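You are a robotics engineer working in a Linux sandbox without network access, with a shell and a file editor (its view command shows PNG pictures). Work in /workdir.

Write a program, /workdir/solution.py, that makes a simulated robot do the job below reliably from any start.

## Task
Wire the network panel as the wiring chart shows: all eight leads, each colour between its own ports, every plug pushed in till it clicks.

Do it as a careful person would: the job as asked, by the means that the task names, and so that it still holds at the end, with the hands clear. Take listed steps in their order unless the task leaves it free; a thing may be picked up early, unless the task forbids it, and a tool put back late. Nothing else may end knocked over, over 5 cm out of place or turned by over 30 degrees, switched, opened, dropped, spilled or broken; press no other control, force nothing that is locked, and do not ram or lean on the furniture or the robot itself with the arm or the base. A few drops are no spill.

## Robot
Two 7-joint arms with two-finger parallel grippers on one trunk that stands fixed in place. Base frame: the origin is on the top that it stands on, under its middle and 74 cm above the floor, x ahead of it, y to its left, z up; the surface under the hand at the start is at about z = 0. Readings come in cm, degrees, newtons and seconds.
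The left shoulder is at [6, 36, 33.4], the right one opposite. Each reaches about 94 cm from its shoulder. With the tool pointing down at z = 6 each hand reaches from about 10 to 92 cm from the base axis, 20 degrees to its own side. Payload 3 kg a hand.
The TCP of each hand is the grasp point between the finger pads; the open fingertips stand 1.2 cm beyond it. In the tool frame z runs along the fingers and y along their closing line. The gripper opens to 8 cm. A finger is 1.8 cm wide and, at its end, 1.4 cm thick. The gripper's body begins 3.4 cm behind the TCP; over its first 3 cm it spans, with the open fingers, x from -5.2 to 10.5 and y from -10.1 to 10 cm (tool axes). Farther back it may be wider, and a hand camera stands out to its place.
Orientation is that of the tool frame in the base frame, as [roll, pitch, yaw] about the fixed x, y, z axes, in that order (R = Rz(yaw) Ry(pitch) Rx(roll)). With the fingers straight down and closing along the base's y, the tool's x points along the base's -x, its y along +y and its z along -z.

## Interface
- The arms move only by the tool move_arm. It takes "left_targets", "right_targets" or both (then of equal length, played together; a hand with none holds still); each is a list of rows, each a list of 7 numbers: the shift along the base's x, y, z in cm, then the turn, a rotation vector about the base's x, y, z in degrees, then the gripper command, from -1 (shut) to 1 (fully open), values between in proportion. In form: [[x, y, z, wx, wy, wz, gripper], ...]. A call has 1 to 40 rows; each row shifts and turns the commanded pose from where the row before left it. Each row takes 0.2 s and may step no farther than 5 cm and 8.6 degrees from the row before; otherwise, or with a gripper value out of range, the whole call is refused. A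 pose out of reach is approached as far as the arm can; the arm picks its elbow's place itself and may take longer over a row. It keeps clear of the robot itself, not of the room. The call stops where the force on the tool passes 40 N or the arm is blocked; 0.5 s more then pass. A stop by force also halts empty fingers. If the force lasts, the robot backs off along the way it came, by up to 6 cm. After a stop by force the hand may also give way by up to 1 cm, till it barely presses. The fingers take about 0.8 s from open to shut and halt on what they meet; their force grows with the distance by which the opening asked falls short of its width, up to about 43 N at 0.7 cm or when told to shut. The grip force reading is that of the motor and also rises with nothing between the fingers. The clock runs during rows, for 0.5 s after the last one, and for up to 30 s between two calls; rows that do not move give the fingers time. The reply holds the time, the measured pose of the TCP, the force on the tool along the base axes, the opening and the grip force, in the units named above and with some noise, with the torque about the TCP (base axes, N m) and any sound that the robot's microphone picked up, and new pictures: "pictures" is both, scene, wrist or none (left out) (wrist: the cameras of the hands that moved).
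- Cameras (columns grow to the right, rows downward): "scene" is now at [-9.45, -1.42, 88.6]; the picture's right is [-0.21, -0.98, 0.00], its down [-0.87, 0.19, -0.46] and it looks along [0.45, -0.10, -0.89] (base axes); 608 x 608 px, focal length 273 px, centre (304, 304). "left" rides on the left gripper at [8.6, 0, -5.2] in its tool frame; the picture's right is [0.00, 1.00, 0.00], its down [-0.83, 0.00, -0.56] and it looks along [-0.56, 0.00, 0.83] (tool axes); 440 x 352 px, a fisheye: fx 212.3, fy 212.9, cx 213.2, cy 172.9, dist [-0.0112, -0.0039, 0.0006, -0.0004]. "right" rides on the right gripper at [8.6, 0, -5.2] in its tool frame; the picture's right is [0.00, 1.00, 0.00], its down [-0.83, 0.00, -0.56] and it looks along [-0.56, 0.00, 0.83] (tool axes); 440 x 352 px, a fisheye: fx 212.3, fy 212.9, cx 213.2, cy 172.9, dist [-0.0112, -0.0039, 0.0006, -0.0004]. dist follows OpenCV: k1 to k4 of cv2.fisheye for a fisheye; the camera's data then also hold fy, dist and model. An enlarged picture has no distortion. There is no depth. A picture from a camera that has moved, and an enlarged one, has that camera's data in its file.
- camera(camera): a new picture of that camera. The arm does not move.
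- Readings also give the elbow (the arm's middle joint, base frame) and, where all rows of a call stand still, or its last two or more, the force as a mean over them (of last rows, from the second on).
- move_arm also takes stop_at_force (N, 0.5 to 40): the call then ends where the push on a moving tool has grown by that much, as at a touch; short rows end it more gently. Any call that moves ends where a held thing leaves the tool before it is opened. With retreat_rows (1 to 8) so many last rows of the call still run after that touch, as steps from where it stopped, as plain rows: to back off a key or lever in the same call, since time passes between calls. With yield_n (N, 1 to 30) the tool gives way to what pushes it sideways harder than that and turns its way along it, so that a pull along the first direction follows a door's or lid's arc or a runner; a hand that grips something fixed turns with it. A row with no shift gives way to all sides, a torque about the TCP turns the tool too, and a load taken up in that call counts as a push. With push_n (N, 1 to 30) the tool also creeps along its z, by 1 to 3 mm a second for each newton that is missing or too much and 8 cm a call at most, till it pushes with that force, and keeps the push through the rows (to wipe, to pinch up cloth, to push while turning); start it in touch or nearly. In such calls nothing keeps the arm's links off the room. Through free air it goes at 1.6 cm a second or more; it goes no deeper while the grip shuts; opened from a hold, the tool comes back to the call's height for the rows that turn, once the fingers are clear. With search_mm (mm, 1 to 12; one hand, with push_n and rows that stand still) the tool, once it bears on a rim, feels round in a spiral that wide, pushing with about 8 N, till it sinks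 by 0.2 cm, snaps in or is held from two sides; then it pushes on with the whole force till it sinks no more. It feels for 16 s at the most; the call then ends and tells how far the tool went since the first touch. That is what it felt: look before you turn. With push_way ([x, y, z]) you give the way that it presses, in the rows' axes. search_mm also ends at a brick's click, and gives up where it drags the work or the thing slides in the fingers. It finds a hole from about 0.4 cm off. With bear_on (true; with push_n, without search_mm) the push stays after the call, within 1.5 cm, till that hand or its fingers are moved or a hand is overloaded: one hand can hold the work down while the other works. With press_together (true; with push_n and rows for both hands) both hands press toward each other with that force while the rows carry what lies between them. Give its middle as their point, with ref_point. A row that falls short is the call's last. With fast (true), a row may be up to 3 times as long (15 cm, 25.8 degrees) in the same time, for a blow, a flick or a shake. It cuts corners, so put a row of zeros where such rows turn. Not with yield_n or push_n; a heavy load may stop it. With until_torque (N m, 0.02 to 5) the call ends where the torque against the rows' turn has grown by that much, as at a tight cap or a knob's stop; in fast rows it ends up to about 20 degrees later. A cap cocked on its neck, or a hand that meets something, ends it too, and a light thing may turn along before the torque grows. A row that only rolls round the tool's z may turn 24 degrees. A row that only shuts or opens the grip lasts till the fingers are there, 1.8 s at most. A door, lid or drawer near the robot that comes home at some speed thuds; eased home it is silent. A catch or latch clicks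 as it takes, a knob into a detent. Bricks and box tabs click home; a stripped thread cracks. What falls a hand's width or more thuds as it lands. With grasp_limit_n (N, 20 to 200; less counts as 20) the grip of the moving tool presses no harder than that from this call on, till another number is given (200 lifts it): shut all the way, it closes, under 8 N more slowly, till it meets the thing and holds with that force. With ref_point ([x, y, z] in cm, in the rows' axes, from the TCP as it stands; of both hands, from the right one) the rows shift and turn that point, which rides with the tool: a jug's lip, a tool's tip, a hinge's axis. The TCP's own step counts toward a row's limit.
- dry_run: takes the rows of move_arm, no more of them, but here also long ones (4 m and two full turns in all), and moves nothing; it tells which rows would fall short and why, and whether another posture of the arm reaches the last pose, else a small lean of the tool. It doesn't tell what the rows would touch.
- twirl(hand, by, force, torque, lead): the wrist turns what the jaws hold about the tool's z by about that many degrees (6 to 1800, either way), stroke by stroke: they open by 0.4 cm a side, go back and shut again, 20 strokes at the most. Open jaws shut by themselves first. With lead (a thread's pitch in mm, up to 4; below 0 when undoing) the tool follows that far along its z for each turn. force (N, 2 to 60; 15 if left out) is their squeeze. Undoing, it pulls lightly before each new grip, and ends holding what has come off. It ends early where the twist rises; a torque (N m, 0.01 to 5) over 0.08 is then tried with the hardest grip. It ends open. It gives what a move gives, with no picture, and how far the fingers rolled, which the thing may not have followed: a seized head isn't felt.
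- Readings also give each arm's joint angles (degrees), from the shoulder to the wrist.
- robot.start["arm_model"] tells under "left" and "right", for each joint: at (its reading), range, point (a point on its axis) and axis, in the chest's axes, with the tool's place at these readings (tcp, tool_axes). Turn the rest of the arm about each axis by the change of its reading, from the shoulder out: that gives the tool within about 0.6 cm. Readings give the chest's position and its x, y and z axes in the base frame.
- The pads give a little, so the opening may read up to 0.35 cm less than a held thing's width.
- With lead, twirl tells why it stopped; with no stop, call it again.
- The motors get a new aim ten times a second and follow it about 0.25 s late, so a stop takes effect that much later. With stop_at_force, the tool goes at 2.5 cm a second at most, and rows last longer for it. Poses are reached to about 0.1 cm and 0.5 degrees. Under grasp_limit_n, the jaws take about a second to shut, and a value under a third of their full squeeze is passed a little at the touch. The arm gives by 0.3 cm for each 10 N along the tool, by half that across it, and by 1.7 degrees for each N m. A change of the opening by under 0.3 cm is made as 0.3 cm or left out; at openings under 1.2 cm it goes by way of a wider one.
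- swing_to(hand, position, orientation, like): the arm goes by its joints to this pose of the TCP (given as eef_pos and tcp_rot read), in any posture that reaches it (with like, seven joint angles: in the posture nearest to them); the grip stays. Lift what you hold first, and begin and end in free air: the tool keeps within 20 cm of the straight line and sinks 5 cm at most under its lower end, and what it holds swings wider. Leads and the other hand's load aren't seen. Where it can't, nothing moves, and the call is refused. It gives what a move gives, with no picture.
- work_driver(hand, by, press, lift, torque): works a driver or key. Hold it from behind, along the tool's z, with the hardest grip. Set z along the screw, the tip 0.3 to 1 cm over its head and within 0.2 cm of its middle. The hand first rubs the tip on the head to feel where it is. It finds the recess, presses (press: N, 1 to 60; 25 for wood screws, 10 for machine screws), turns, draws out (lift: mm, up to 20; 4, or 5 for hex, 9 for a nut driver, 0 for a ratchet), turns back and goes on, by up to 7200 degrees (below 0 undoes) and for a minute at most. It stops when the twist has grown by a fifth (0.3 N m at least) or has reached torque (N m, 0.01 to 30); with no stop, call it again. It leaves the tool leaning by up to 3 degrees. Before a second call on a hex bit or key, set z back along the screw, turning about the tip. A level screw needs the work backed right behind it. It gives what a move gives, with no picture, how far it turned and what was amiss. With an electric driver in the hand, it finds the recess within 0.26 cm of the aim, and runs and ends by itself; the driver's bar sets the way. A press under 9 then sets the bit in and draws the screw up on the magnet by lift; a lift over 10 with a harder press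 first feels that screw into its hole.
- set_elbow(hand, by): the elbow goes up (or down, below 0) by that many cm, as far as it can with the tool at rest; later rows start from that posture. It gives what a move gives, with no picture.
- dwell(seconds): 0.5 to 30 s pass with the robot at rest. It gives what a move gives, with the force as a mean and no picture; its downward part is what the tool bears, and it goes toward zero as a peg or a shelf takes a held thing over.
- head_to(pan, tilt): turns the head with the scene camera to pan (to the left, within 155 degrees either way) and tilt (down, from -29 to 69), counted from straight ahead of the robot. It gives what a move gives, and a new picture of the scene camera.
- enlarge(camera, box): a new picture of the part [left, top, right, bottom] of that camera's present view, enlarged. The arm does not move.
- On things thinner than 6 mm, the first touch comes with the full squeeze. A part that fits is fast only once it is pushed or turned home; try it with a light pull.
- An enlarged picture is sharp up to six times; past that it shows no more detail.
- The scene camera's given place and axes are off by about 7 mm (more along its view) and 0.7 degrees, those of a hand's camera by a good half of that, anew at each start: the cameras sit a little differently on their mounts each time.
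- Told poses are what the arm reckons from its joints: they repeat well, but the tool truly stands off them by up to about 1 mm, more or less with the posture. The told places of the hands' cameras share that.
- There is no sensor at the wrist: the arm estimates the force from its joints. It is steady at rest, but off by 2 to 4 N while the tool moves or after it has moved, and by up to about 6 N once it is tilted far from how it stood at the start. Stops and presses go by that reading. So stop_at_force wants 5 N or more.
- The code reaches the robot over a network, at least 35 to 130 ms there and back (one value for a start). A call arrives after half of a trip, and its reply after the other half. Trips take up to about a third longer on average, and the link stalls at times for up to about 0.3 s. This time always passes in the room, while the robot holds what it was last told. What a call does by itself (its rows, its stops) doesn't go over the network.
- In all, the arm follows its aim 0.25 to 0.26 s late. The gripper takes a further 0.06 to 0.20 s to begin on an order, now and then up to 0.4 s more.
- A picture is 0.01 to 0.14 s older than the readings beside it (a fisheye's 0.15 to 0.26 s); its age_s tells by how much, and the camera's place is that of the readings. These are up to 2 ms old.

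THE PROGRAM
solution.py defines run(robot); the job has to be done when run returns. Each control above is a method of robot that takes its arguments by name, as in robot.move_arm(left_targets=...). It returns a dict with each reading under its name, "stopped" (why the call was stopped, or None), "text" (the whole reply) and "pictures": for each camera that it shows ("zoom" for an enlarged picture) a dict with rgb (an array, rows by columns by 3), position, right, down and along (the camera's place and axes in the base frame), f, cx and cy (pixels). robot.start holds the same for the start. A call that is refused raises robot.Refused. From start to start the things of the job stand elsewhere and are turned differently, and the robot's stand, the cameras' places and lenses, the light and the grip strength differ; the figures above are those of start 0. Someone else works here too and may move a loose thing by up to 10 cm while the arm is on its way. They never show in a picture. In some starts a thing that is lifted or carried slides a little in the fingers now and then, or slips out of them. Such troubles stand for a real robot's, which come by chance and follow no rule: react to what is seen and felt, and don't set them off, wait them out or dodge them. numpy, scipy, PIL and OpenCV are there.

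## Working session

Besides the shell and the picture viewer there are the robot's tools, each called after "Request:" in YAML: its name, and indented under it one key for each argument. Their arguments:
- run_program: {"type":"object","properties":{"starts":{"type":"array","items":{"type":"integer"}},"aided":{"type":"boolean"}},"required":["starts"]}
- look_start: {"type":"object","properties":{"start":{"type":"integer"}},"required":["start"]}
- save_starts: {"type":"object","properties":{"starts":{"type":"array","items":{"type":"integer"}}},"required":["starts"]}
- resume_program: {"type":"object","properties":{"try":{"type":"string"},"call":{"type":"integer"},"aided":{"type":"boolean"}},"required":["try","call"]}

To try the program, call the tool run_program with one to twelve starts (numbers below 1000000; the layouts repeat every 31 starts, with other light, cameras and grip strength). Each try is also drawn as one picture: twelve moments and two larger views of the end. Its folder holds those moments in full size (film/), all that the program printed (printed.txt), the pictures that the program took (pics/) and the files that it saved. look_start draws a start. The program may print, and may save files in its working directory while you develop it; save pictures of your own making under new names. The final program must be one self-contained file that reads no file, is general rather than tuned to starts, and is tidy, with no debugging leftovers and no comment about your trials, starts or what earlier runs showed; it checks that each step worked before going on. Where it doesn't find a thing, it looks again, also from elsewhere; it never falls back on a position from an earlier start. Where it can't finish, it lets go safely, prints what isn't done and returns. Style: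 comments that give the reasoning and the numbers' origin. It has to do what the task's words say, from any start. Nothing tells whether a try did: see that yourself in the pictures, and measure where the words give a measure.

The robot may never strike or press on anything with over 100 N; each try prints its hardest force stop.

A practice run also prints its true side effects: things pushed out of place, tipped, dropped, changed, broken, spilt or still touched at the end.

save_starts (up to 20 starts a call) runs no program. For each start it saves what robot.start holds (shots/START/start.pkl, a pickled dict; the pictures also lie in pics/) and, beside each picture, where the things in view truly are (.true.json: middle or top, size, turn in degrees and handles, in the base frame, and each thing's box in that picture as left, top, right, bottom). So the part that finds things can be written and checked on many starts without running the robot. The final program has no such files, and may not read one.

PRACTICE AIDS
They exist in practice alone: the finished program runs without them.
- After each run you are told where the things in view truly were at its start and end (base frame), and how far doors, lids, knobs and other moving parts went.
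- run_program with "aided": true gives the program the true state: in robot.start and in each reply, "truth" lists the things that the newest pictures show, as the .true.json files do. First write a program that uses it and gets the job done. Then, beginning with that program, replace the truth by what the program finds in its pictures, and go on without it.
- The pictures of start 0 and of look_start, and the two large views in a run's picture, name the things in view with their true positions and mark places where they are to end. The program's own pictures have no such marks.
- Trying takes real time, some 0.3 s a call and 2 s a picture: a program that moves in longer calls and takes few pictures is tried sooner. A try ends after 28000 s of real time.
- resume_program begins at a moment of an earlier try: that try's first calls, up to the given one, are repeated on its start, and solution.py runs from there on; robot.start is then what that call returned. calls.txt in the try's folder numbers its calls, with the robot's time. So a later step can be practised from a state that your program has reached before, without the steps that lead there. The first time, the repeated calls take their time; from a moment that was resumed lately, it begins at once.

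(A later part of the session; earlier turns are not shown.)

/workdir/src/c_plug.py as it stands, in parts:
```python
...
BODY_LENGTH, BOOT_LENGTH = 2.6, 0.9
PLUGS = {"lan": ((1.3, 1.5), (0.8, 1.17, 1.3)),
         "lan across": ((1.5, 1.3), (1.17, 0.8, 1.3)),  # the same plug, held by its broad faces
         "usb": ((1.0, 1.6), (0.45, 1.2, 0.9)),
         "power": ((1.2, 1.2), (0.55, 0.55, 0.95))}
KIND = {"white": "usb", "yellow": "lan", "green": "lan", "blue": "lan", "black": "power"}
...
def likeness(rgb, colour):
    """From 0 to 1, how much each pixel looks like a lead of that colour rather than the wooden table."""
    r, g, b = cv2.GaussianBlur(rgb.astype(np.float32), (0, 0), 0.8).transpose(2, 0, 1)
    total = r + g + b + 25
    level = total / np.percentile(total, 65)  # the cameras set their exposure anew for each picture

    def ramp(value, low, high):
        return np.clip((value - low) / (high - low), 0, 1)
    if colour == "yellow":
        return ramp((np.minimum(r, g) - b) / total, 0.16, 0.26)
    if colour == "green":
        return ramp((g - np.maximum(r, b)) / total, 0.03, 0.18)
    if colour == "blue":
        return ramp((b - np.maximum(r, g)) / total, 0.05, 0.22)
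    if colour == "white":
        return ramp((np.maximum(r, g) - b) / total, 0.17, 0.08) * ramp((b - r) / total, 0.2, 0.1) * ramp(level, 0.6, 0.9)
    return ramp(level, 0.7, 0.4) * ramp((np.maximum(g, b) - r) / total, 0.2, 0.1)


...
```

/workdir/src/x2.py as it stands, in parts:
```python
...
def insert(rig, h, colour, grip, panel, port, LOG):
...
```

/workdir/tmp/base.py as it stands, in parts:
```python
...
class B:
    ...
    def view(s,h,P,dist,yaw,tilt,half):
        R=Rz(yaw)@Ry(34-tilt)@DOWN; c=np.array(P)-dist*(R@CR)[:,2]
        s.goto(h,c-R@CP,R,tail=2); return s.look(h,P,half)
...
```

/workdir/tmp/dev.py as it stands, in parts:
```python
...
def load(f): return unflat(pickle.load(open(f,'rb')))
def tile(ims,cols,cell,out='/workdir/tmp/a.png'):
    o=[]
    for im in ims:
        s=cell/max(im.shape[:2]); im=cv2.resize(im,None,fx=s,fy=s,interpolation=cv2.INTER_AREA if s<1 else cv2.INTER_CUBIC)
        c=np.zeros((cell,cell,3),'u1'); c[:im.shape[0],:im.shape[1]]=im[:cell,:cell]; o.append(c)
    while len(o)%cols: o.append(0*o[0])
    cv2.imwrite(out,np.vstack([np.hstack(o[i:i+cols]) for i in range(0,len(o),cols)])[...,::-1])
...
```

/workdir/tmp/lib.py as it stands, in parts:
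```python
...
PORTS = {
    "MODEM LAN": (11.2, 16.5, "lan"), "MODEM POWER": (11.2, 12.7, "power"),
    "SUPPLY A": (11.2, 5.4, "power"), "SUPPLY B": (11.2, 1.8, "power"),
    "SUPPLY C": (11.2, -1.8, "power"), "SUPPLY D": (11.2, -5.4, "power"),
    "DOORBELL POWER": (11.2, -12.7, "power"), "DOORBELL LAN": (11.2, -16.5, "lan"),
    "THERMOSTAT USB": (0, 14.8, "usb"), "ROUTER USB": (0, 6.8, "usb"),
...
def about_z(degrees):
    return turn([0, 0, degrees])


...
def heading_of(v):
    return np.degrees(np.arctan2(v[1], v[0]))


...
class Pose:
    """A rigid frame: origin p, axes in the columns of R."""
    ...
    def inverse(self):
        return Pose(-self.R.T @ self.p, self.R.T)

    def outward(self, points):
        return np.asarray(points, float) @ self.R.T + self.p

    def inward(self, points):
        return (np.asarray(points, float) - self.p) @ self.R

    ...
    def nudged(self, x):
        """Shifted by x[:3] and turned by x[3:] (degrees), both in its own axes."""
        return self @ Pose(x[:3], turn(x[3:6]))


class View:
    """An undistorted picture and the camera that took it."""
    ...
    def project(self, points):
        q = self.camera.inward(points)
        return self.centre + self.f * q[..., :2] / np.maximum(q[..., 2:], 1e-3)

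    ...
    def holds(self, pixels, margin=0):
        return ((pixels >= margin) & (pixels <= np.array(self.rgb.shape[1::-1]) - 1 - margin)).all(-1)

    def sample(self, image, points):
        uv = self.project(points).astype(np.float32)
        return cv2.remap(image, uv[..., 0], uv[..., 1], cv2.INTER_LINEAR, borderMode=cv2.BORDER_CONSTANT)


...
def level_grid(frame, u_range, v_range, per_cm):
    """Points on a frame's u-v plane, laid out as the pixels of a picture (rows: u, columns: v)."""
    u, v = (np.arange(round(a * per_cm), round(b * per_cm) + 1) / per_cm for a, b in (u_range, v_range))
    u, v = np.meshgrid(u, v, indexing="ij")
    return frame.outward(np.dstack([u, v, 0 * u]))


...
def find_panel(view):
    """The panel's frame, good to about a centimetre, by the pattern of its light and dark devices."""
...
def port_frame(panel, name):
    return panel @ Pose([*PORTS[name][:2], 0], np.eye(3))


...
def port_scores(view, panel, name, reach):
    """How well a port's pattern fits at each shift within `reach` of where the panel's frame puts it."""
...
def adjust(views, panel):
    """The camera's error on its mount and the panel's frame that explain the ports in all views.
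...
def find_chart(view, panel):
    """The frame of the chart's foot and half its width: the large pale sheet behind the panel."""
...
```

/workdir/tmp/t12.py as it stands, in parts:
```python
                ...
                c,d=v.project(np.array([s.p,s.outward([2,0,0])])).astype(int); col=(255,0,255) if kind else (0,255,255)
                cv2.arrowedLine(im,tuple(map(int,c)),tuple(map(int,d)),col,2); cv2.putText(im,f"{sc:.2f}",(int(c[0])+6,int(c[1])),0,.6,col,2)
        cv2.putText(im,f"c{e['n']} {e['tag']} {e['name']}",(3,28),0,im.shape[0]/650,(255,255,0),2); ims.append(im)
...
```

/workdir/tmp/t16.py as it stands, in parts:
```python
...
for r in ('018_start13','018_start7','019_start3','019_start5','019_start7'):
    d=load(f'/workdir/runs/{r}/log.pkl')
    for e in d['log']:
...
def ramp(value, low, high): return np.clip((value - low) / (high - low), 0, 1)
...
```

View /workdir/tmp/a.png

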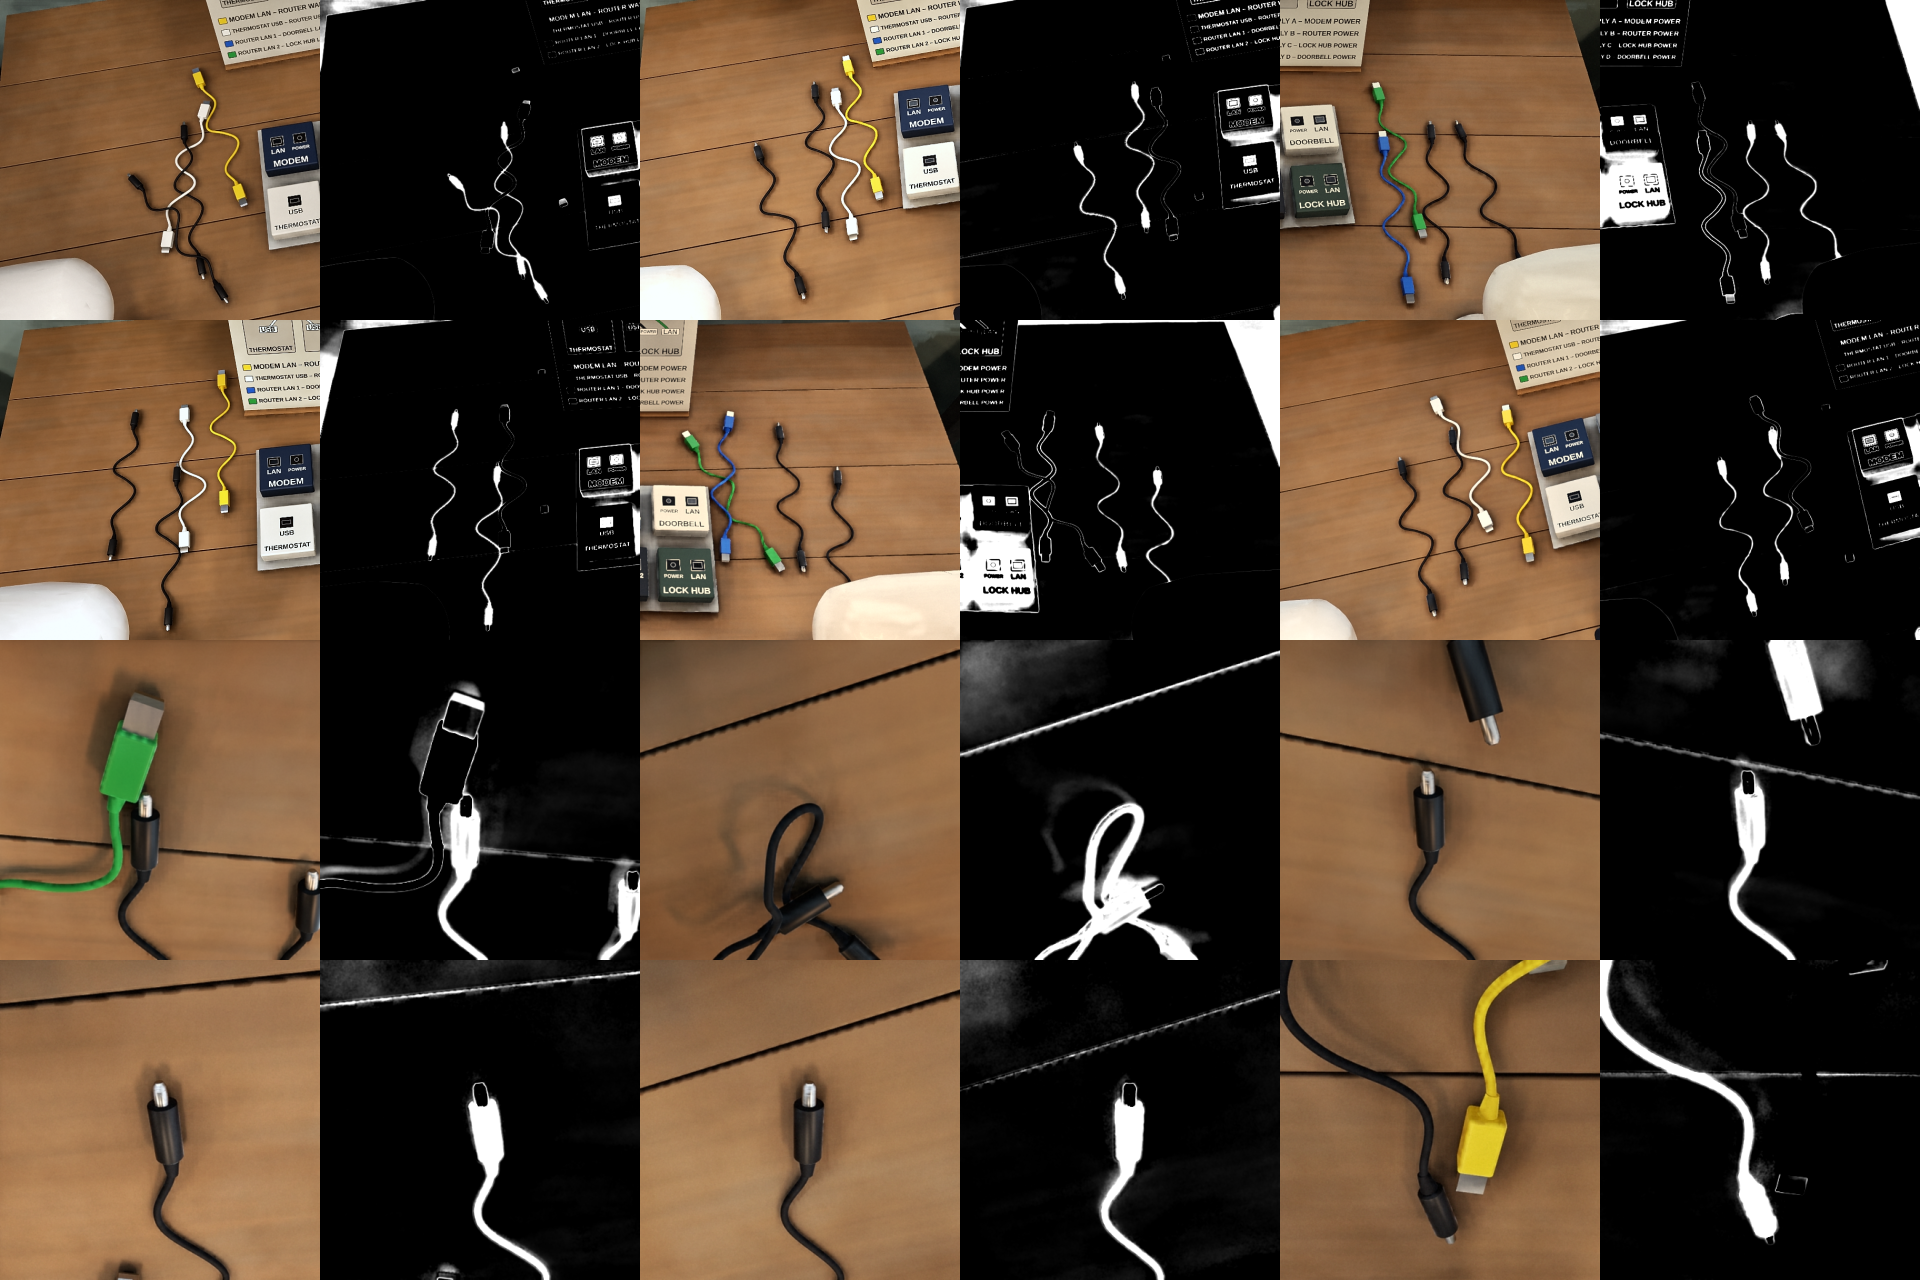

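```bash
cd /workdir && nproc && python tmp/t14.py
```

```text
2
018_start13  65 l usb     old 0.39 true 0.79s new 0.76 tilt -3 y +0.01/+0.03 h 2.40/2.34 q 0.77/0.37
018_start13  73 r usb     old 0.33 true 0.42  new 0.61 tilt +3 y +0.00/-0.07 h 2.49/2.38 q 0.84/0.48
018_start7   73 l usb     old 0.25 true 0.35  new 0.34 tilt -1 y +0.03/+0.04 h 2.47/2.46 q 0.77/0.44
018_start7   80 r usb     old 0.24 true 0.40s new 0.48 tilt +1 y +0.06/+0.02 h 2.42/2.31 q 0.80/0.46
018_start7  132 r lan     old 0.37 true 0.26  new 0.36 tilt +0 y +0.04/+0.07 h 2.22/2.23 q 0.83/0.66
018_start7  139 l lan     old 0.31 true 0.26s new 0.44 tilt +0 y +0.04/+0.08 h 2.25/2.24 q 0.85/0.69
018_start7  189 r lan     old 0.36 true 0.42  new 0.52 tilt -4 y +0.01/+0.04 h 2.21/2.21 q 0.86/0.68
018_start7  195 l lan     old 0.40 true 0.35  new 0.40 tilt -3 y +0.01/+0.07 h 2.41/2.43 q 0.85/0.64
019_start3   61 l lan     old 0.12 true -0.12s new 0.18 tilt +4 y +0.12/+0.14 h 2.15/2.15 q 0.80/0.68
019_start3   68 r lan     old 0.33 true 0.35s new 0.86 tilt -2 y +0.09/+0.21 h 2.38/2.37 q 0.66/0.64
019_start3  109 r power   old 0.44 true 0.41  new 0.67 tilt +2 y +0.04/+0.08 h 2.53/2.48 q 0.77/0.31
019_start5   64 l lan     old 0.46 true 0.52  new 0.63 tilt -1 y +0.00/+0.01 h 2.24/2.22 q 0.84/0.62
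019_start5   71 r lan     old 0.41 true 0.83s new 0.92 tilt -6 y -0.04/-0.03 h 2.32/2.29 q 0.81/0.43
019_start5  115 r power   old 0.25 true 0.44  new 0.74 tilt -1 y -0.10/-0.05 h 2.41/2.05 q 0.74/0.23
019_start5  122 l power   old 0.31 true 0.78s new 0.95 tilt -7 y -0.03/-0.06 h 2.17/2.11 q 0.80/0.33
019_start5  166 r power   old 0.32 true 0.26  new 0.42 tilt -1 y -0.09/-0.03 h 2.05/2.04 q 0.80/0.50
019_start5  174 l power   old 0.28 true 0.24  new 0.65 tilt -4 y +0.00/-0.07 h 2.26/2.22 q 0.81/0.52
019_start7   62 l lan     old 0.39 true 0.29  new 0.38 tilt -1 y +0.04/+0.08 h 2.34/2.36 q 0.85/0.61
019_start7   69 r lan acr old 0.48 true 0.80s new 0.98 tilt +1 y +0.06/+0.07 h 2.47/2.39 q 0.84/0.44
019_start7  112 r power   old 0.34 true 0.57sX new 1.18 tilt -3 y +0.06/-0.07 h 2.57/2.42 q 0.82/0.38
019_start7  120 r power   old 0.34 true 0.44 X new 1.06 tilt +8 y +0.06/-0.01 h 1.73/2.42 q 0.61/0.20
019_start7  127 r power   old 0.34 true 0.31 X new 1.11 tilt +5 y +0.04/+0.14 h 1.51/2.42 q 0.60/0.20
019_start7  179 r power   old 0.28 true 0.18  new 0.41 tilt -3 y +0.06/+0.05 h 2.10/2.10 q 0.79/0.48
019_start7  185 l power   old 0.33 true 0.23  new 0.44 tilt +0 y +0.01/-0.02 h 2.45/2.44 q 0.79/0.59
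019_start7  228 r power   old 0.36 true 0.46  new 0.68 tilt -1 y +0.12/+0.02 h 2.33/2.29 q 0.81/0.50
019_start7  235 l power   old 0.42 true 0.41  new 1.10 tilt -4 y +0.01/-0.04 h 2.18/2.15 q 0.74/0.42
[ 0.06521739 -0.19968288] [0.18299132 0.16004107] [0.09025889 0.16320791] 0.10326457023620605
```

View /workdir/tmp/a.png

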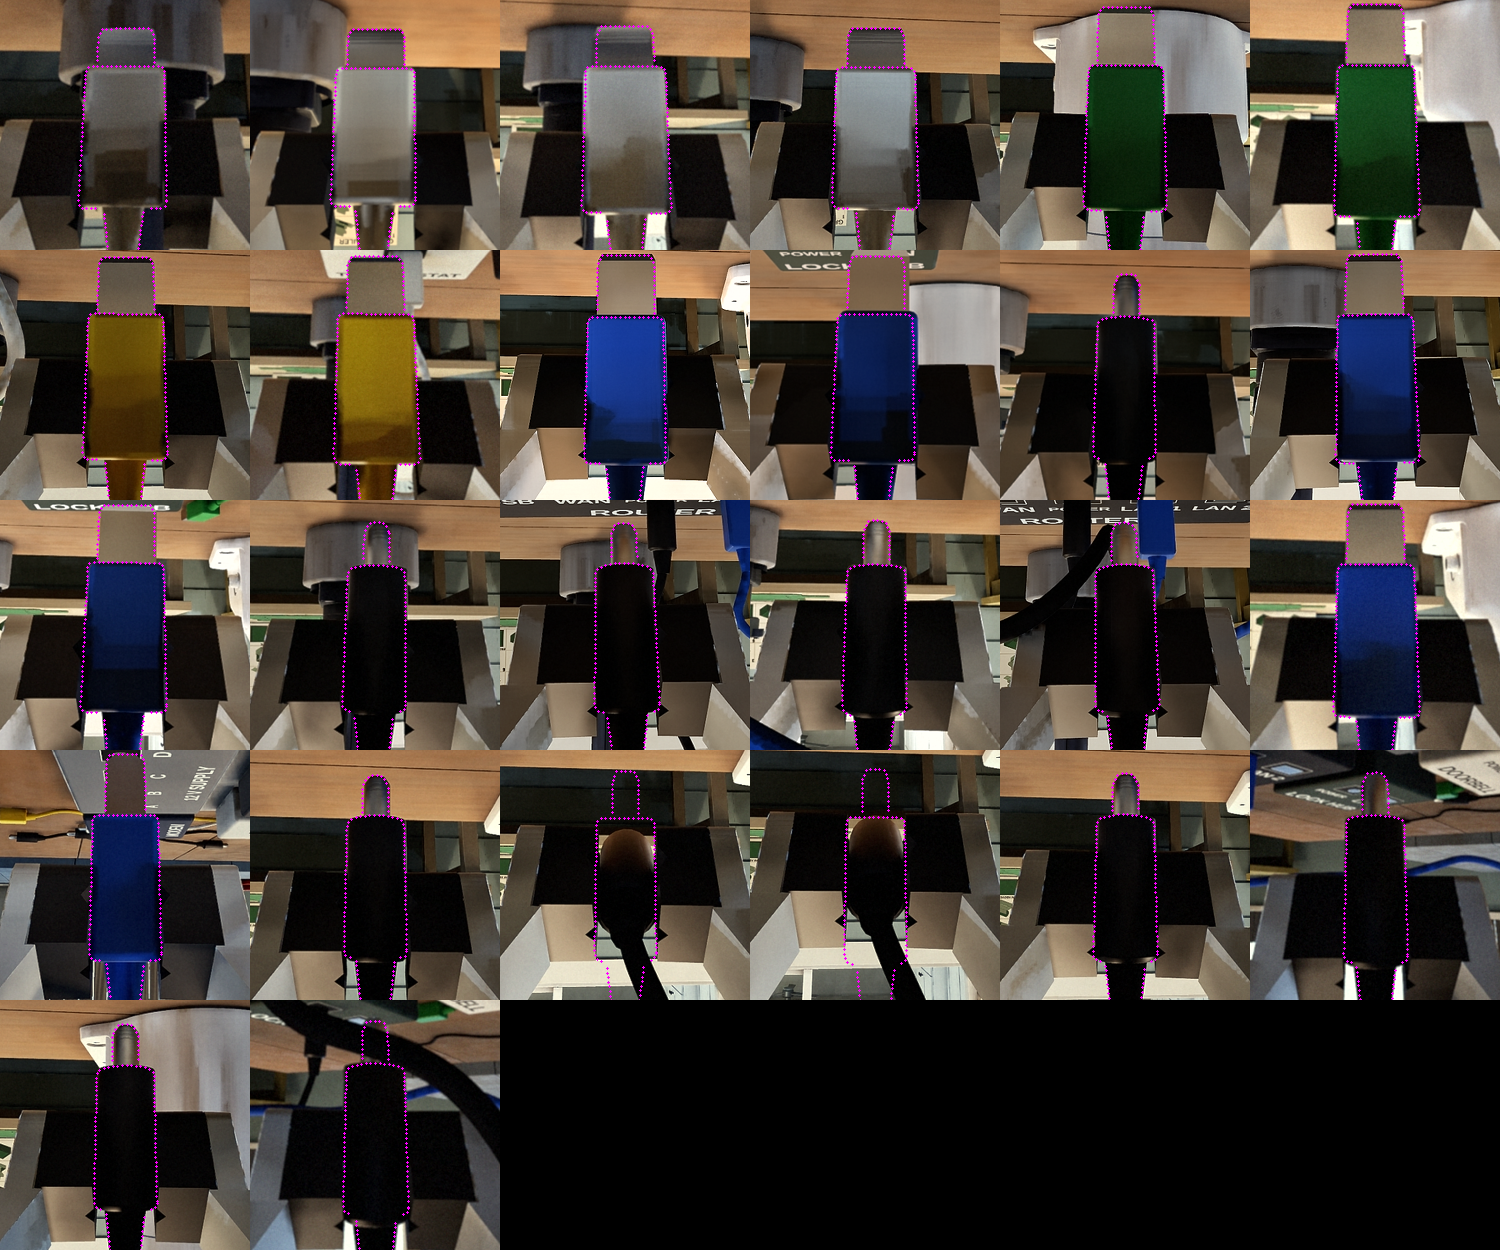

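```bash
cd /workdir && cat > tmp/t17.py <<'E'
import sys; sys.path.insert(0,'/workdir/tmp')
from dev import *
ims=[]
for r in sys.argv[1:]:
    d=load(f'/workdir/runs/{r}/log.pkl'); e=d['log'][-1]; v=e['view']; pn=d['state']['panel']['left']
    print(r,[ (n.replace('ROUTER','r').replace('POWER','P')[:7], None if (m:=port_scores(v,pn,n,0.6)) is None else round(float(m.max()),2)) for n in PORTS])
    ims.append(v.rgb)
tile(ims,3,608)
E
python tmp/t17.py 018_start13 018_start7 019_start3 019_start5 019_start7
```

```text
018_start13 [('MODEM L', 0.74), ('MODEM P', 0.79), ('SUPPLY ', 0.92), ('SUPPLY ', 0.89), ('SUPPLY ', 0.9), ('SUPPLY ', 0.91), ('DOORBEL', 0.72), ('DOORBEL', 0.7), ('THERMOS', 0.29), ('r USB', 0.28), ('r WAN', 0.77), ('r P', 0.84), ('r LAN 1', 0.81), ('r LAN 2', 0.8), ('LOCK HU', 0.89), ('LOCK HU', 0.84)]
018_start7 [('MODEM L', 0.19), ('MODEM P', 0.56), ('SUPPLY ', 0.71), ('SUPPLY ', 0.79), ('SUPPLY ', 0.8), ('SUPPLY ', 0.82), ('DOORBEL', 0.66), ('DOORBEL', 0.38), ('THERMOS', 0.32), ('r USB', 0.22), ('r WAN', 0.16), ('r P', 0.38), ('r LAN 1', 0.33), ('r LAN 2', 0.23), ('LOCK HU', 0.29), ('LOCK HU', 0.24)]
019_start3 [('MODEM L', 0.3), ('MODEM P', 0.29), ('SUPPLY ', 0.27), ('SUPPLY ', 0.31), ('SUPPLY ', 0.27), ('SUPPLY ', 0.28), ('DOORBEL', 0.34), ('DOORBEL', 0.13), ('THERMOS', 0.21), ('r USB', 0.3), ('r WAN', 0.28), ('r P', 0.37), ('r LAN 1', 0.24), ('r LAN 2', 0.23), ('LOCK HU', 0.2), ('LOCK HU', 0.27)]
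019_start5 [('MODEM L', 0.72), ('MODEM P', 0.79), ('SUPPLY ', 0.75), ('SUPPLY ', 0.49), ('SUPPLY ', 0.45), ('SUPPLY ', 0.47), ('DOORBEL', 0.43), ('DOORBEL', 0.21), ('THERMOS', 0.53), ('r USB', 0.53), ('r WAN', 0.39), ('r P', 0.41), ('r LAN 1', 0.37), ('r LAN 2', 0.4), ('LOCK HU', 0.4), ('LOCK HU', 0.43)]
019_start7 [('MODEM L', 0.46), ('MODEM P', 0.45), ('SUPPLY ', 0.7), ('SUPPLY ', 0.56), ('SUPPLY ', 0.52), ('SUPPLY ', 0.75), ('DOORBEL', 0.62), ('DOORBEL', 0.22), ('THERMOS', 0.4), ('r USB', 0.46), ('r WAN', 0.33), ('r P', 0.38), ('r LAN 1', 0.23), ('r LAN 2', 0.33), ('LOCK HU', 0.27), ('LOCK HU', 0.31)]
```

View /workdir/tmp/a.png

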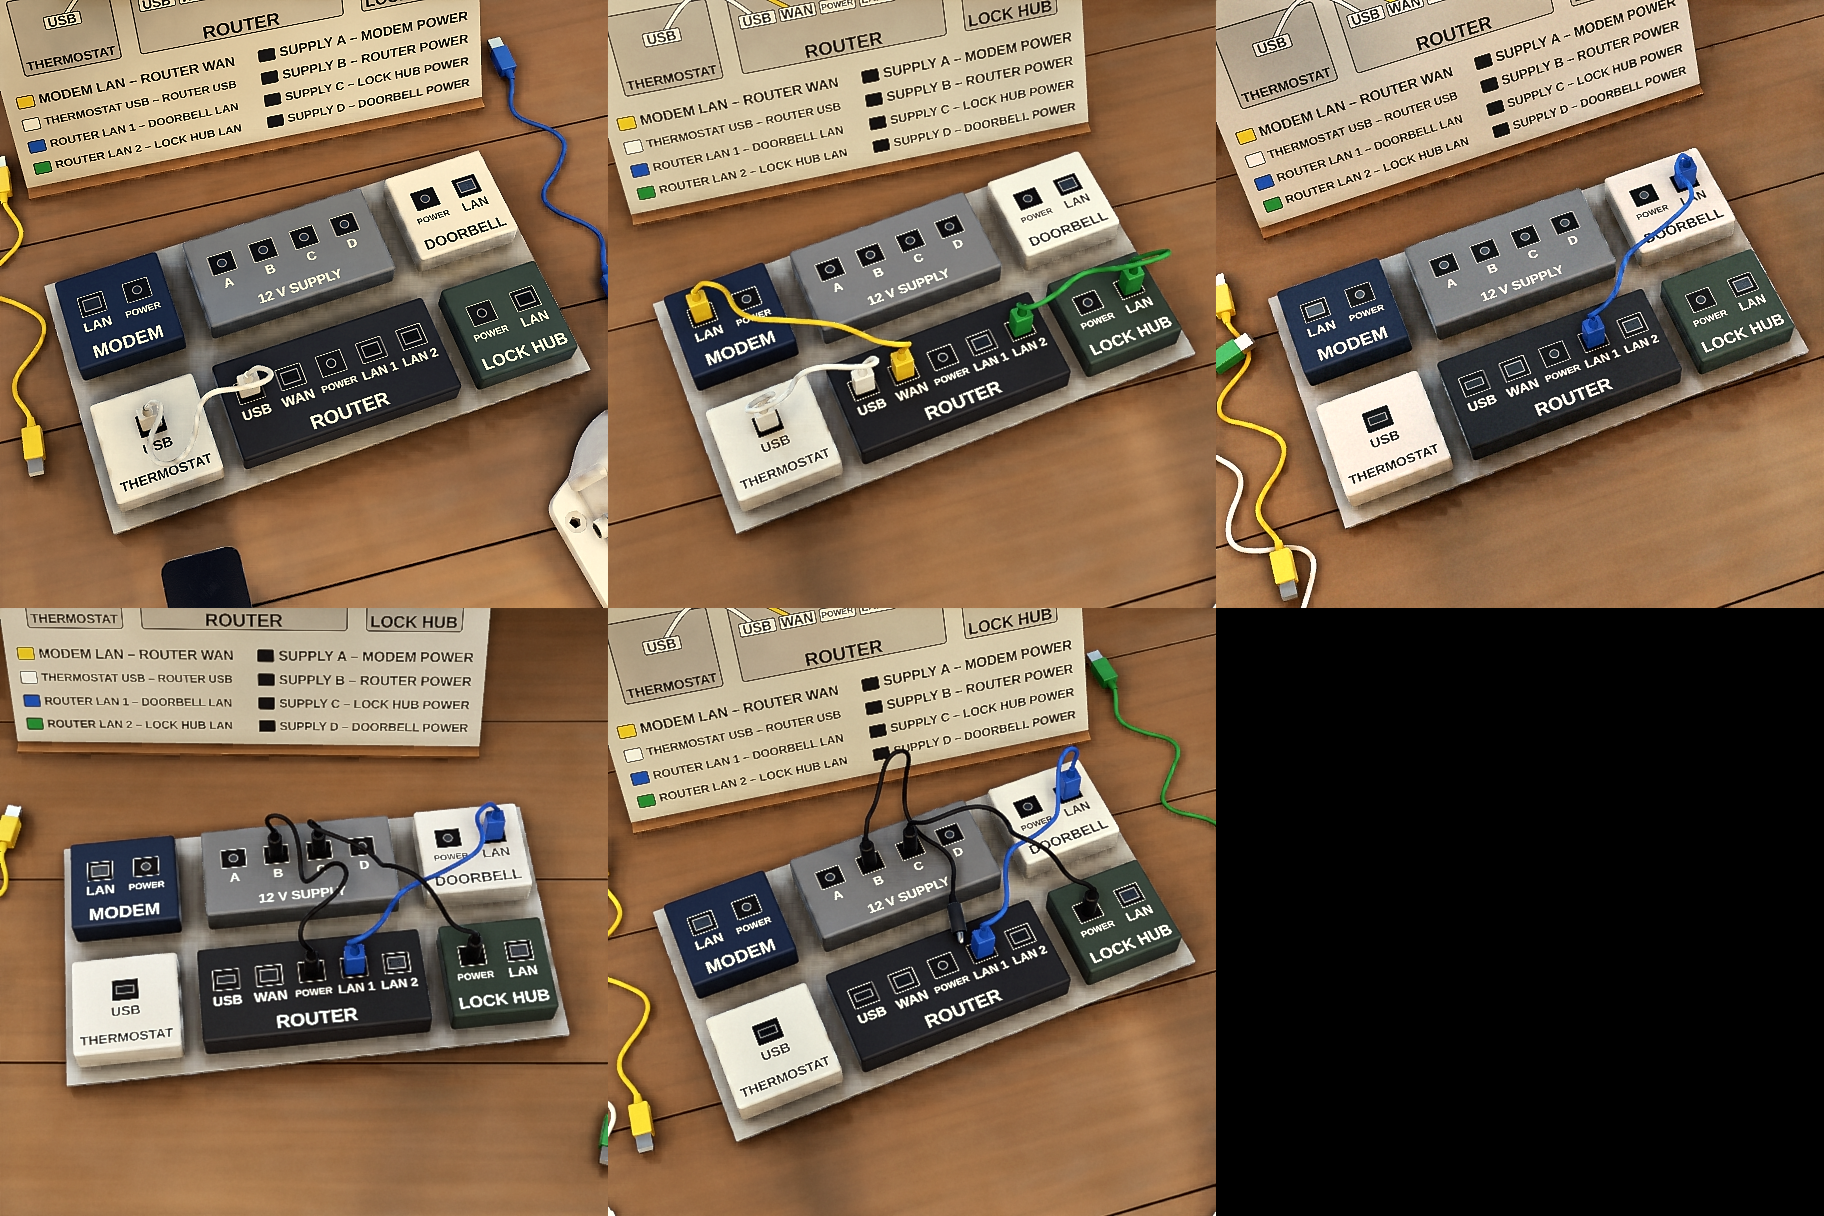

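```bash
cd /workdir && cat > tmp/t18.py <<'E'
import sys; sys.path.insert(0,'/workdir/tmp')
from dev import *
def patch(v,pn,n,h): return v.sample(cv2.GaussianBlur(cv2.cvtColor(v.rgb,cv2.COLOR_RGB2GRAY),(0,0),.8),level_grid(port_frame(pn,n),(-h,h),(-h,h),12)).astype(np.float32)
for r in sys.argv[1:]:
    d=load(f'/workdir/runs/{r}/log.pkl'); L=[e for e in d['log'] if e['tag'] in('done','run')]; pn=d['state']['panel']['left']
    v=L[0]['view']; old=v.camera; v.camera=v.told
    rough=find_panel(View(dict(rgb=d['log'][0]['view'].rgb,f=d['log'][0]['view'].f,cx=d['log'][0]['view'].centre[0],cy=d['log'][0]['view'].centre[1],position=v.told.p,right=d['log'][0]['view'].told.R[:,0],down=d['log'][0]['view'].told.R[:,1],along=d['log'][0]['view'].told.R[:,2])))
    err,seen,n=adjust([v],rough); print(r,n,err.round(2),(seen.p-rough.p).round(2),round(heading_of(seen.R[:,0])-heading_of(rough.R[:,0]),1),(seen.p-pn.p).round(2))
    cam=pn@seen.inverse()@v.camera; E=v.told.inverse()@cam
    for e in L: e['view'].camera=e['view'].told@E
    for e in L[1:]:
        print('  ',' '.join(f"{n.split()[0][0]}{n.split()[-1][0]}{cv2.matchTemplate(patch(e['view'],pn,n,.9),patch(v,pn,n,.7),cv2.TM_CCOEFF_NORMED).max():.2f}" for n in PORTS))
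E
python tmp/t18.py 018_start13 018_start7 019_start3 019_start5 019_start7
```

```text
018_start13 14 [ 0.   -0.12 -0.23 -0.08 -1.01  0.37] [ 0.68  1.21 -0.02] -0.2 [ 0.82 -0.01  0.08]
   ML1.00 MP1.00 SA1.00 SB1.00 SC1.00 SD1.00 DP1.00 DL1.00 TU0.99 RU1.00 RW1.00 RP1.00 R11.00 R21.00 LP1.00 LL1.00
018_start7 14 [-0.   -0.1  -0.2   0.2   0.1  -0.05] [ 1.19 -0.99 -0.01] 0.5 [-0.02 -0.71 -0.13]
   ML1.00 MP1.00 SA1.00 SB1.00 SC1.00 SD1.00 DP1.00 DL1.00 TU1.00 RU1.00 RW1.00 RP1.00 R11.00 R20.13 LP1.00 LL0.10
   ML0.25 MP1.00 SA1.00 SB1.00 SC1.00 SD1.00 DP1.00 DL1.00 TU1.00 RU1.00 RW0.11 RP1.00 R11.00 R20.16 LP1.00 LL0.10
   ML0.25 MP1.00 SA1.00 SB1.00 SC1.00 SD1.00 DP1.00 DL0.99 TU1.00 RU1.00 RW0.09 RP1.00 R11.00 R20.16 LP1.00 LL0.09
019_start3 14 [-0.   -0.26 -0.66  0.41  0.12 -0.05] [ 1.83 -1.59 -0.04] 0.5 [-0.14  0.28  0.05]
   ML1.00 MP1.00 SA1.00 SB1.00 SC1.00 SD1.00 DP1.00 DL0.94 TU1.00 RU1.00 RW1.00 RP1.00 R10.96 R20.98 LP1.00 LL1.00
019_start5 14 [ 0.   -0.   -0.01  0.36 -0.24  0.12] [ 1.47  0.31 -0.  ] 0.2 [ 0.11 -0.27  0.13]
   ML1.00 MP1.00 SA1.00 SB-0.07 SC1.00 SD1.00 DP1.00 DL0.99 TU1.00 RU1.00 RW1.00 RP-0.10 R10.99 R20.99 LP1.00 LL1.00
   ML1.00 MP1.00 SA1.00 SB-0.07 SC-0.12 SD0.66 DP1.00 DL0.99 TU1.00 RU1.00 RW1.00 RP-0.19 R10.99 R20.97 LP-0.23 LL1.00
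   ML1.00 MP1.00 SA1.00 SB-0.06 SC-0.12 SD0.67 DP1.00 DL0.99 TU1.00 RU1.00 RW1.00 RP-0.20 R10.99 R20.97 LP-0.21 LL1.00
019_start7 14 [-0.   -0.09 -0.19  0.22  0.1  -0.05] [ 1.2  -1.   -0.01] 0.5 [ 0.01 -0.7   0.02]
   ML1.00 MP1.00 SA1.00 SB0.21 SC1.00 SD1.00 DP1.00 DL0.98 TU1.00 RU1.00 RW1.00 RP-0.13 R10.98 R21.00 LP1.00 LL1.00
   ML1.00 MP1.00 SA1.00 SB0.04 SC-0.06 SD1.00 DP1.00 DL0.98 TU1.00 RU1.00 RW1.00 RP1.00 R10.98 R21.00 LP-0.17 LL1.00
   ML0.99 MP1.00 SA1.00 SB0.06 SC-0.01 SD1.00 DP1.00 DL0.98 TU0.99 RU0.99 RW0.99 RP1.00 R10.98 R20.99 LP-0.15 LL0.99
```

```bash
cd /workdir && cat > tmp/t19.py <<'E'
import sys; sys.path.insert(0,'/workdir/tmp')
from dev import *
ims=[]
for r in ['018_start13','018_start7','019_start3','019_start5']+[f'020_start{s}' for s in (31,36,37,39,40,41,42,43,45,46)]:
    d=load(f'/workdir/runs/{r}/log.pkl'); v=d['log'][0]['view']; v.camera=v.told; pn=find_panel(v)
    f=find_chart(v,pn); c,w=f if isinstance(f,tuple) else (f,0); print(r,pn.inward(c.p).round(1),round(heading_of(c.R[:,0])-heading_of(pn.R[:,0]),1),round(w,1))
    grid = level_grid(Pose(pn.p * [1, 1, 0], pn.R), (10, 50), (-45, 45), 4)
    im=v.sample(v.rgb,grid).copy()
    for s in (-21.4,21.4):
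        q=pn.inward(c.outward([0,s,0])); cv2.circle(im,(int((q[1]+45)*4),int((q[0]-10)*4)),3,(255,0,0),-1)
    ims.append(im[::-1,::-1])
ims+= [0*ims[0]]*(-len(ims)%4)
cv2.imwrite('/workdir/tmp/a.png',np.vstack([np.hstack(ims[i:i+4]) for i in range(0,len(ims),4)])[...,::-1])
E
python tmp/t19.py
```

```text
018_start13 [22.6 -2.5 -3.4] -5.1 21.4
018_start7 [22.  -1.9 -3.4] -7.5 21.3
019_start3 [23.  -2.8 -3.4] -1.1 21.2
019_start5 [24.8 -1.4 -3.4] 0.6 16.7
020_start31 [31.2  4.4 -3.4] 2.8 21.2
020_start36 [24.9  2.3 -3.4] -3.1 20.6
020_start37 [24.2 -3.2 -3.4] 2.0 21.5
020_start39 [24.5  2.5 -3.4] 2.9 21.7
020_start40 [25.8 -4.7 -3.4] -3.8 21.5
020_start41 [26.8  7.4 -3.4] 1.5 21.8
020_start42 [23.3  1.2 -3.4] -4.0 21.3
020_start43 [30.6  4.3 -3.4] 0.4 21.0
020_start45 [24.8  1.  -3.4] 3.7 21.5
020_start46 [24.8 -1.  -3.4] -0.8 21.7
```

View /workdir/tmp/a.png

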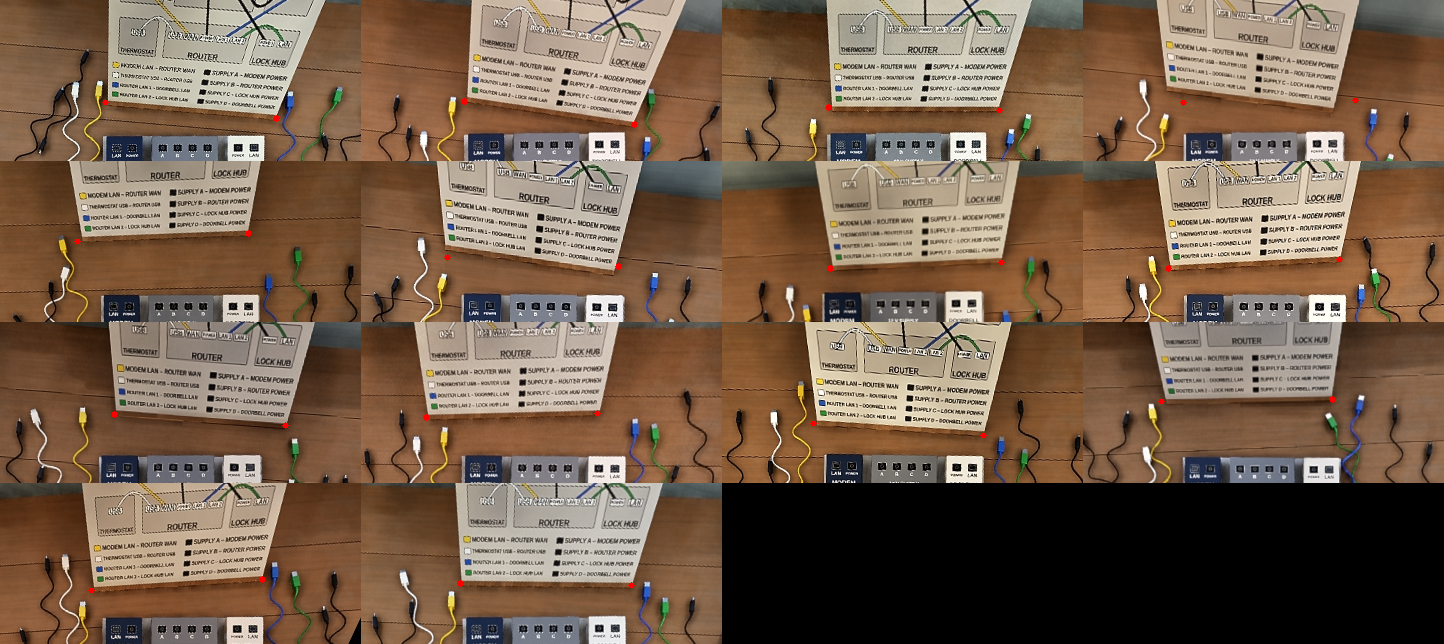

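```bash
cd /workdir && cp -r src tmp/src_v1 && cat > src/d_table.py <<'E'


# ---------------------------------------------------------------- seeing what lies on the table

CORD = 0.45  # a cord's thickness
CHART_HALF_WIDTH, CHART_SLOPE = 21.4, 60


def box_mean(image, heading, per_cm, along, across):
    """At each pixel of a level picture, the mean over a box that is given from there in axes turned by `heading`."""
    reach = np.hypot(max(map(abs, along)), max(map(abs, across)))
    u, v, _ = level_grid(Pose(np.zeros(3), about_z(-heading)), (-reach, reach), (-reach, reach), per_cm).transpose(2, 0, 1)
    mask = np.clip(np.minimum(u - along[0], along[1] - u) * per_cm + 0.5, 0, 1) \
        * np.clip(np.minimum(v - across[0], across[1] - v) * per_cm + 0.5, 0, 1)
    return cv2.filter2D(image, -1, np.float32(mask / mask.sum()), borderType=cv2.BORDER_REPLICATE)


def find_chart(view, panel):
    """The frame of the chart's foot, by the lower edge and corners of the pale sheet behind the panel; or None."""
    per_cm, half = 4, CHART_HALF_WIDTH
    grid = level_grid(Pose(panel.p * [1, 1, 0], panel.R), (16.5, 45), (-45, 45), per_cm)
    pale = np.log(view.sample(view.rgb, grid)[..., 2].astype(np.float32) + 20)  # paper has over twice the wood's blue
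    best_score, best = 0.4, None
    for yaw in range(-15, 16):
        def mean(along, across):
            return box_mean(pale, yaw, per_cm, along, across)
        scores = mean((0, 0.8), (-half, half)) - mean((-0.8, 0), (-half, half)) + 0.3 * (
            mean((0, 2), (half - 1, half)) - mean((0, 2), (half, half + 1))
            + mean((0, 2), (-half, 1 - half)) - mean((0, 2), (-half - 1, -half)))
        _, score, _, (column, row) = cv2.minMaxLoc(scores)
        if score > best_score:  # a wooden lip hides the foot, which lies 1 cm before the edge that shows
            best_score, best = score, Pose(grid[row, column], panel.R @ about_z(yaw)).nudged([-1.0, 0, 0, 0, 0, 0])
    return best


def plug_scores(like, kind, heading, per_cm):
    """About 1 where a plug lies with its tip toward `heading`; with no kind, on a stretch of cord that runs that way."""
    def mean(along, inner, outer):
        return [box_mean(like, heading, per_cm, along, sorted((s * inner, s * outer))) for s in (1, -1)]
    if kind is None:  # the fingers need the room on both sides
        return np.minimum(*(sum(mean(part, 0, 0.15)) / 2 for part in ((-1.2, 0), (0, 1.2)))) - sum(mean((-1.2, 1.2), 0.5, 2.2))
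    half, front = PLUGS[kind][0][1] / 2, BODY_LENGTH / 2
    # A cord, however it lies, leaves one of the body's four quarters empty. Boot and cord tell the rear from the tip.
    body = np.min(mean((-front, 0), 0.15, half - 0.05) + mean((0, front), 0.15, half - 0.05), axis=0)
    beside = sum(mean((-front - 1.2, front), half + 0.2, half + 0.7)) / 2
    rear = sum(mean((-3.2, -front), 0, CORD / 2)) / 2 - sum(mean((front + 0.8, 3.6), 0, 0.4)) / 2
    return 0.8 * (body - 1.3 * beside) + 0.2 * rear


def lying_spots(view, colour, kind, grid, allowed):
    """Where on a level grid a plug (or, with no kind, a cord) of that colour lies, best first.

    Each spot is (score, pose), with the pose's x along the plug toward its tip."""
    per_cm = round(1 / np.linalg.norm(grid[1, 0] - grid[0, 0]))
    like = view.sample(likeness(view.rgb, colour), grid)
    headings = np.arange(-180, 180, 6) if kind else np.arange(-90, 90, 6)
    scores = np.array([plug_scores(like, kind, h, per_cm) for h in headings])
    best, spots = scores.max(0) * allowed, []
    while len(spots) < 24 and best.max() > 0.3:
        i, j = np.unravel_index(best.argmax(), best.shape)
        spots.append((float(best[i, j]), Pose(grid[i, j], about_z(headings[scores[:, i, j].argmax()]))))
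        best[np.linalg.norm(grid - grid[i, j], axis=2) < 2.4] = 0
    return spots
E
python - <<'E'
import re
p='/workdir/src/c_plug.py'; s=open(p).read()
s=s.replace('''    return ramp(level, 0.7, 0.4) * ramp((np.maximum(g, b) - r) / total, 0.2, 0.1)
''','''    # Black plastic shines, so it is told by its lack of colour: wood stays red in the shade.
    redness = (r - b) / (total + 30)
    wood = np.clip(np.percentile(redness, 65), 0.17, 0.3)
    return ramp(redness / wood, 0.65, 0.35) * ramp(level, 1.0, 0.7) * ramp((np.maximum(g, b) - r) / total, 0.15, 0.08)
''')
open(p,'w').write(s)
E
python tmp/t19.py; cat > tmp/t20.py <<'E'
import sys,time; sys.path.insert(0,'/workdir/tmp')
from t16 import *
ims=[]; col=sys.argv[1]; kind=KIND[col] if sys.argv[2]=='p' else None
def mark(v,sp):
    im=v.rgb.copy()
    for sc,s in sp[:10]:
        c,d=v.project(np.array([s.p,s.outward([2,0,0])])).astype(int)
        cv2.arrowedLine(im,tuple(map(int,c)),tuple(map(int,d)),(255,0,255),2); cv2.putText(im,f"{sc:.2f}",(int(c[0])+8,int(c[1])),0,.8,(0,255,255),2)
    return im
for x in (V if sys.argv[3]=='s' else [h for h in H if h['colour']==col or col!='black' and h['colour']!='black']):
    v=x['view']; half,pc=(27,6) if sys.argv[3]=='s' else (5,10); t=time.time()
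    c=x.get('colour',col); k=KIND[c] if kind else None
    grid=level_grid(Pose([*x['point'][:2],.6],np.eye(3)),(-half,half),(-half,half),pc)
    u,w,_=np.moveaxis(x['panel'].inward(grid),-1,0); ok=~((u>-7)&(abs(w)<20.5+(u>17)*8))&v.holds(v.project(grid),8)
    sp=lying_spots(v,c,k,grid,ok)
    if sp or sys.argv[3]!='s': ims.append(mark(v,sp))
print(time.time()-t); tile(ims,5,380)
E
python tmp/t20.py black p s
```

```text
018_start13 [22.3 -2.9 -3.4] -5.0 0
018_start7 [21.8 -2.4 -3.4] -8.0 0
019_start3 [22.5 -3.5 -3.4] 0.0 0
019_start5 [25.   3.6 -3.4] -8.0 0
020_start31 [31.   3.7 -3.4] 2.0 0
020_start36 [25.   3.2 -3.4] -9.0 0
020_start37 [24.  -3.8 -3.4] 3.0 0
020_start39 [24.   1.9 -3.4] 3.0 0
020_start40 [25.3 -5.2 -3.4] -4.0 0
020_start41 [26.5  7.  -3.4] 1.0 0
020_start42 [23.3  0.6 -3.4] -4.0 0
020_start43 [30.3  3.5 -3.4] 1.0 0
020_start45 [24.5  0.2 -3.4] 4.0 0
020_start46 [24.5 -1.5 -3.4] -1.0 0
2.6799094676971436
```

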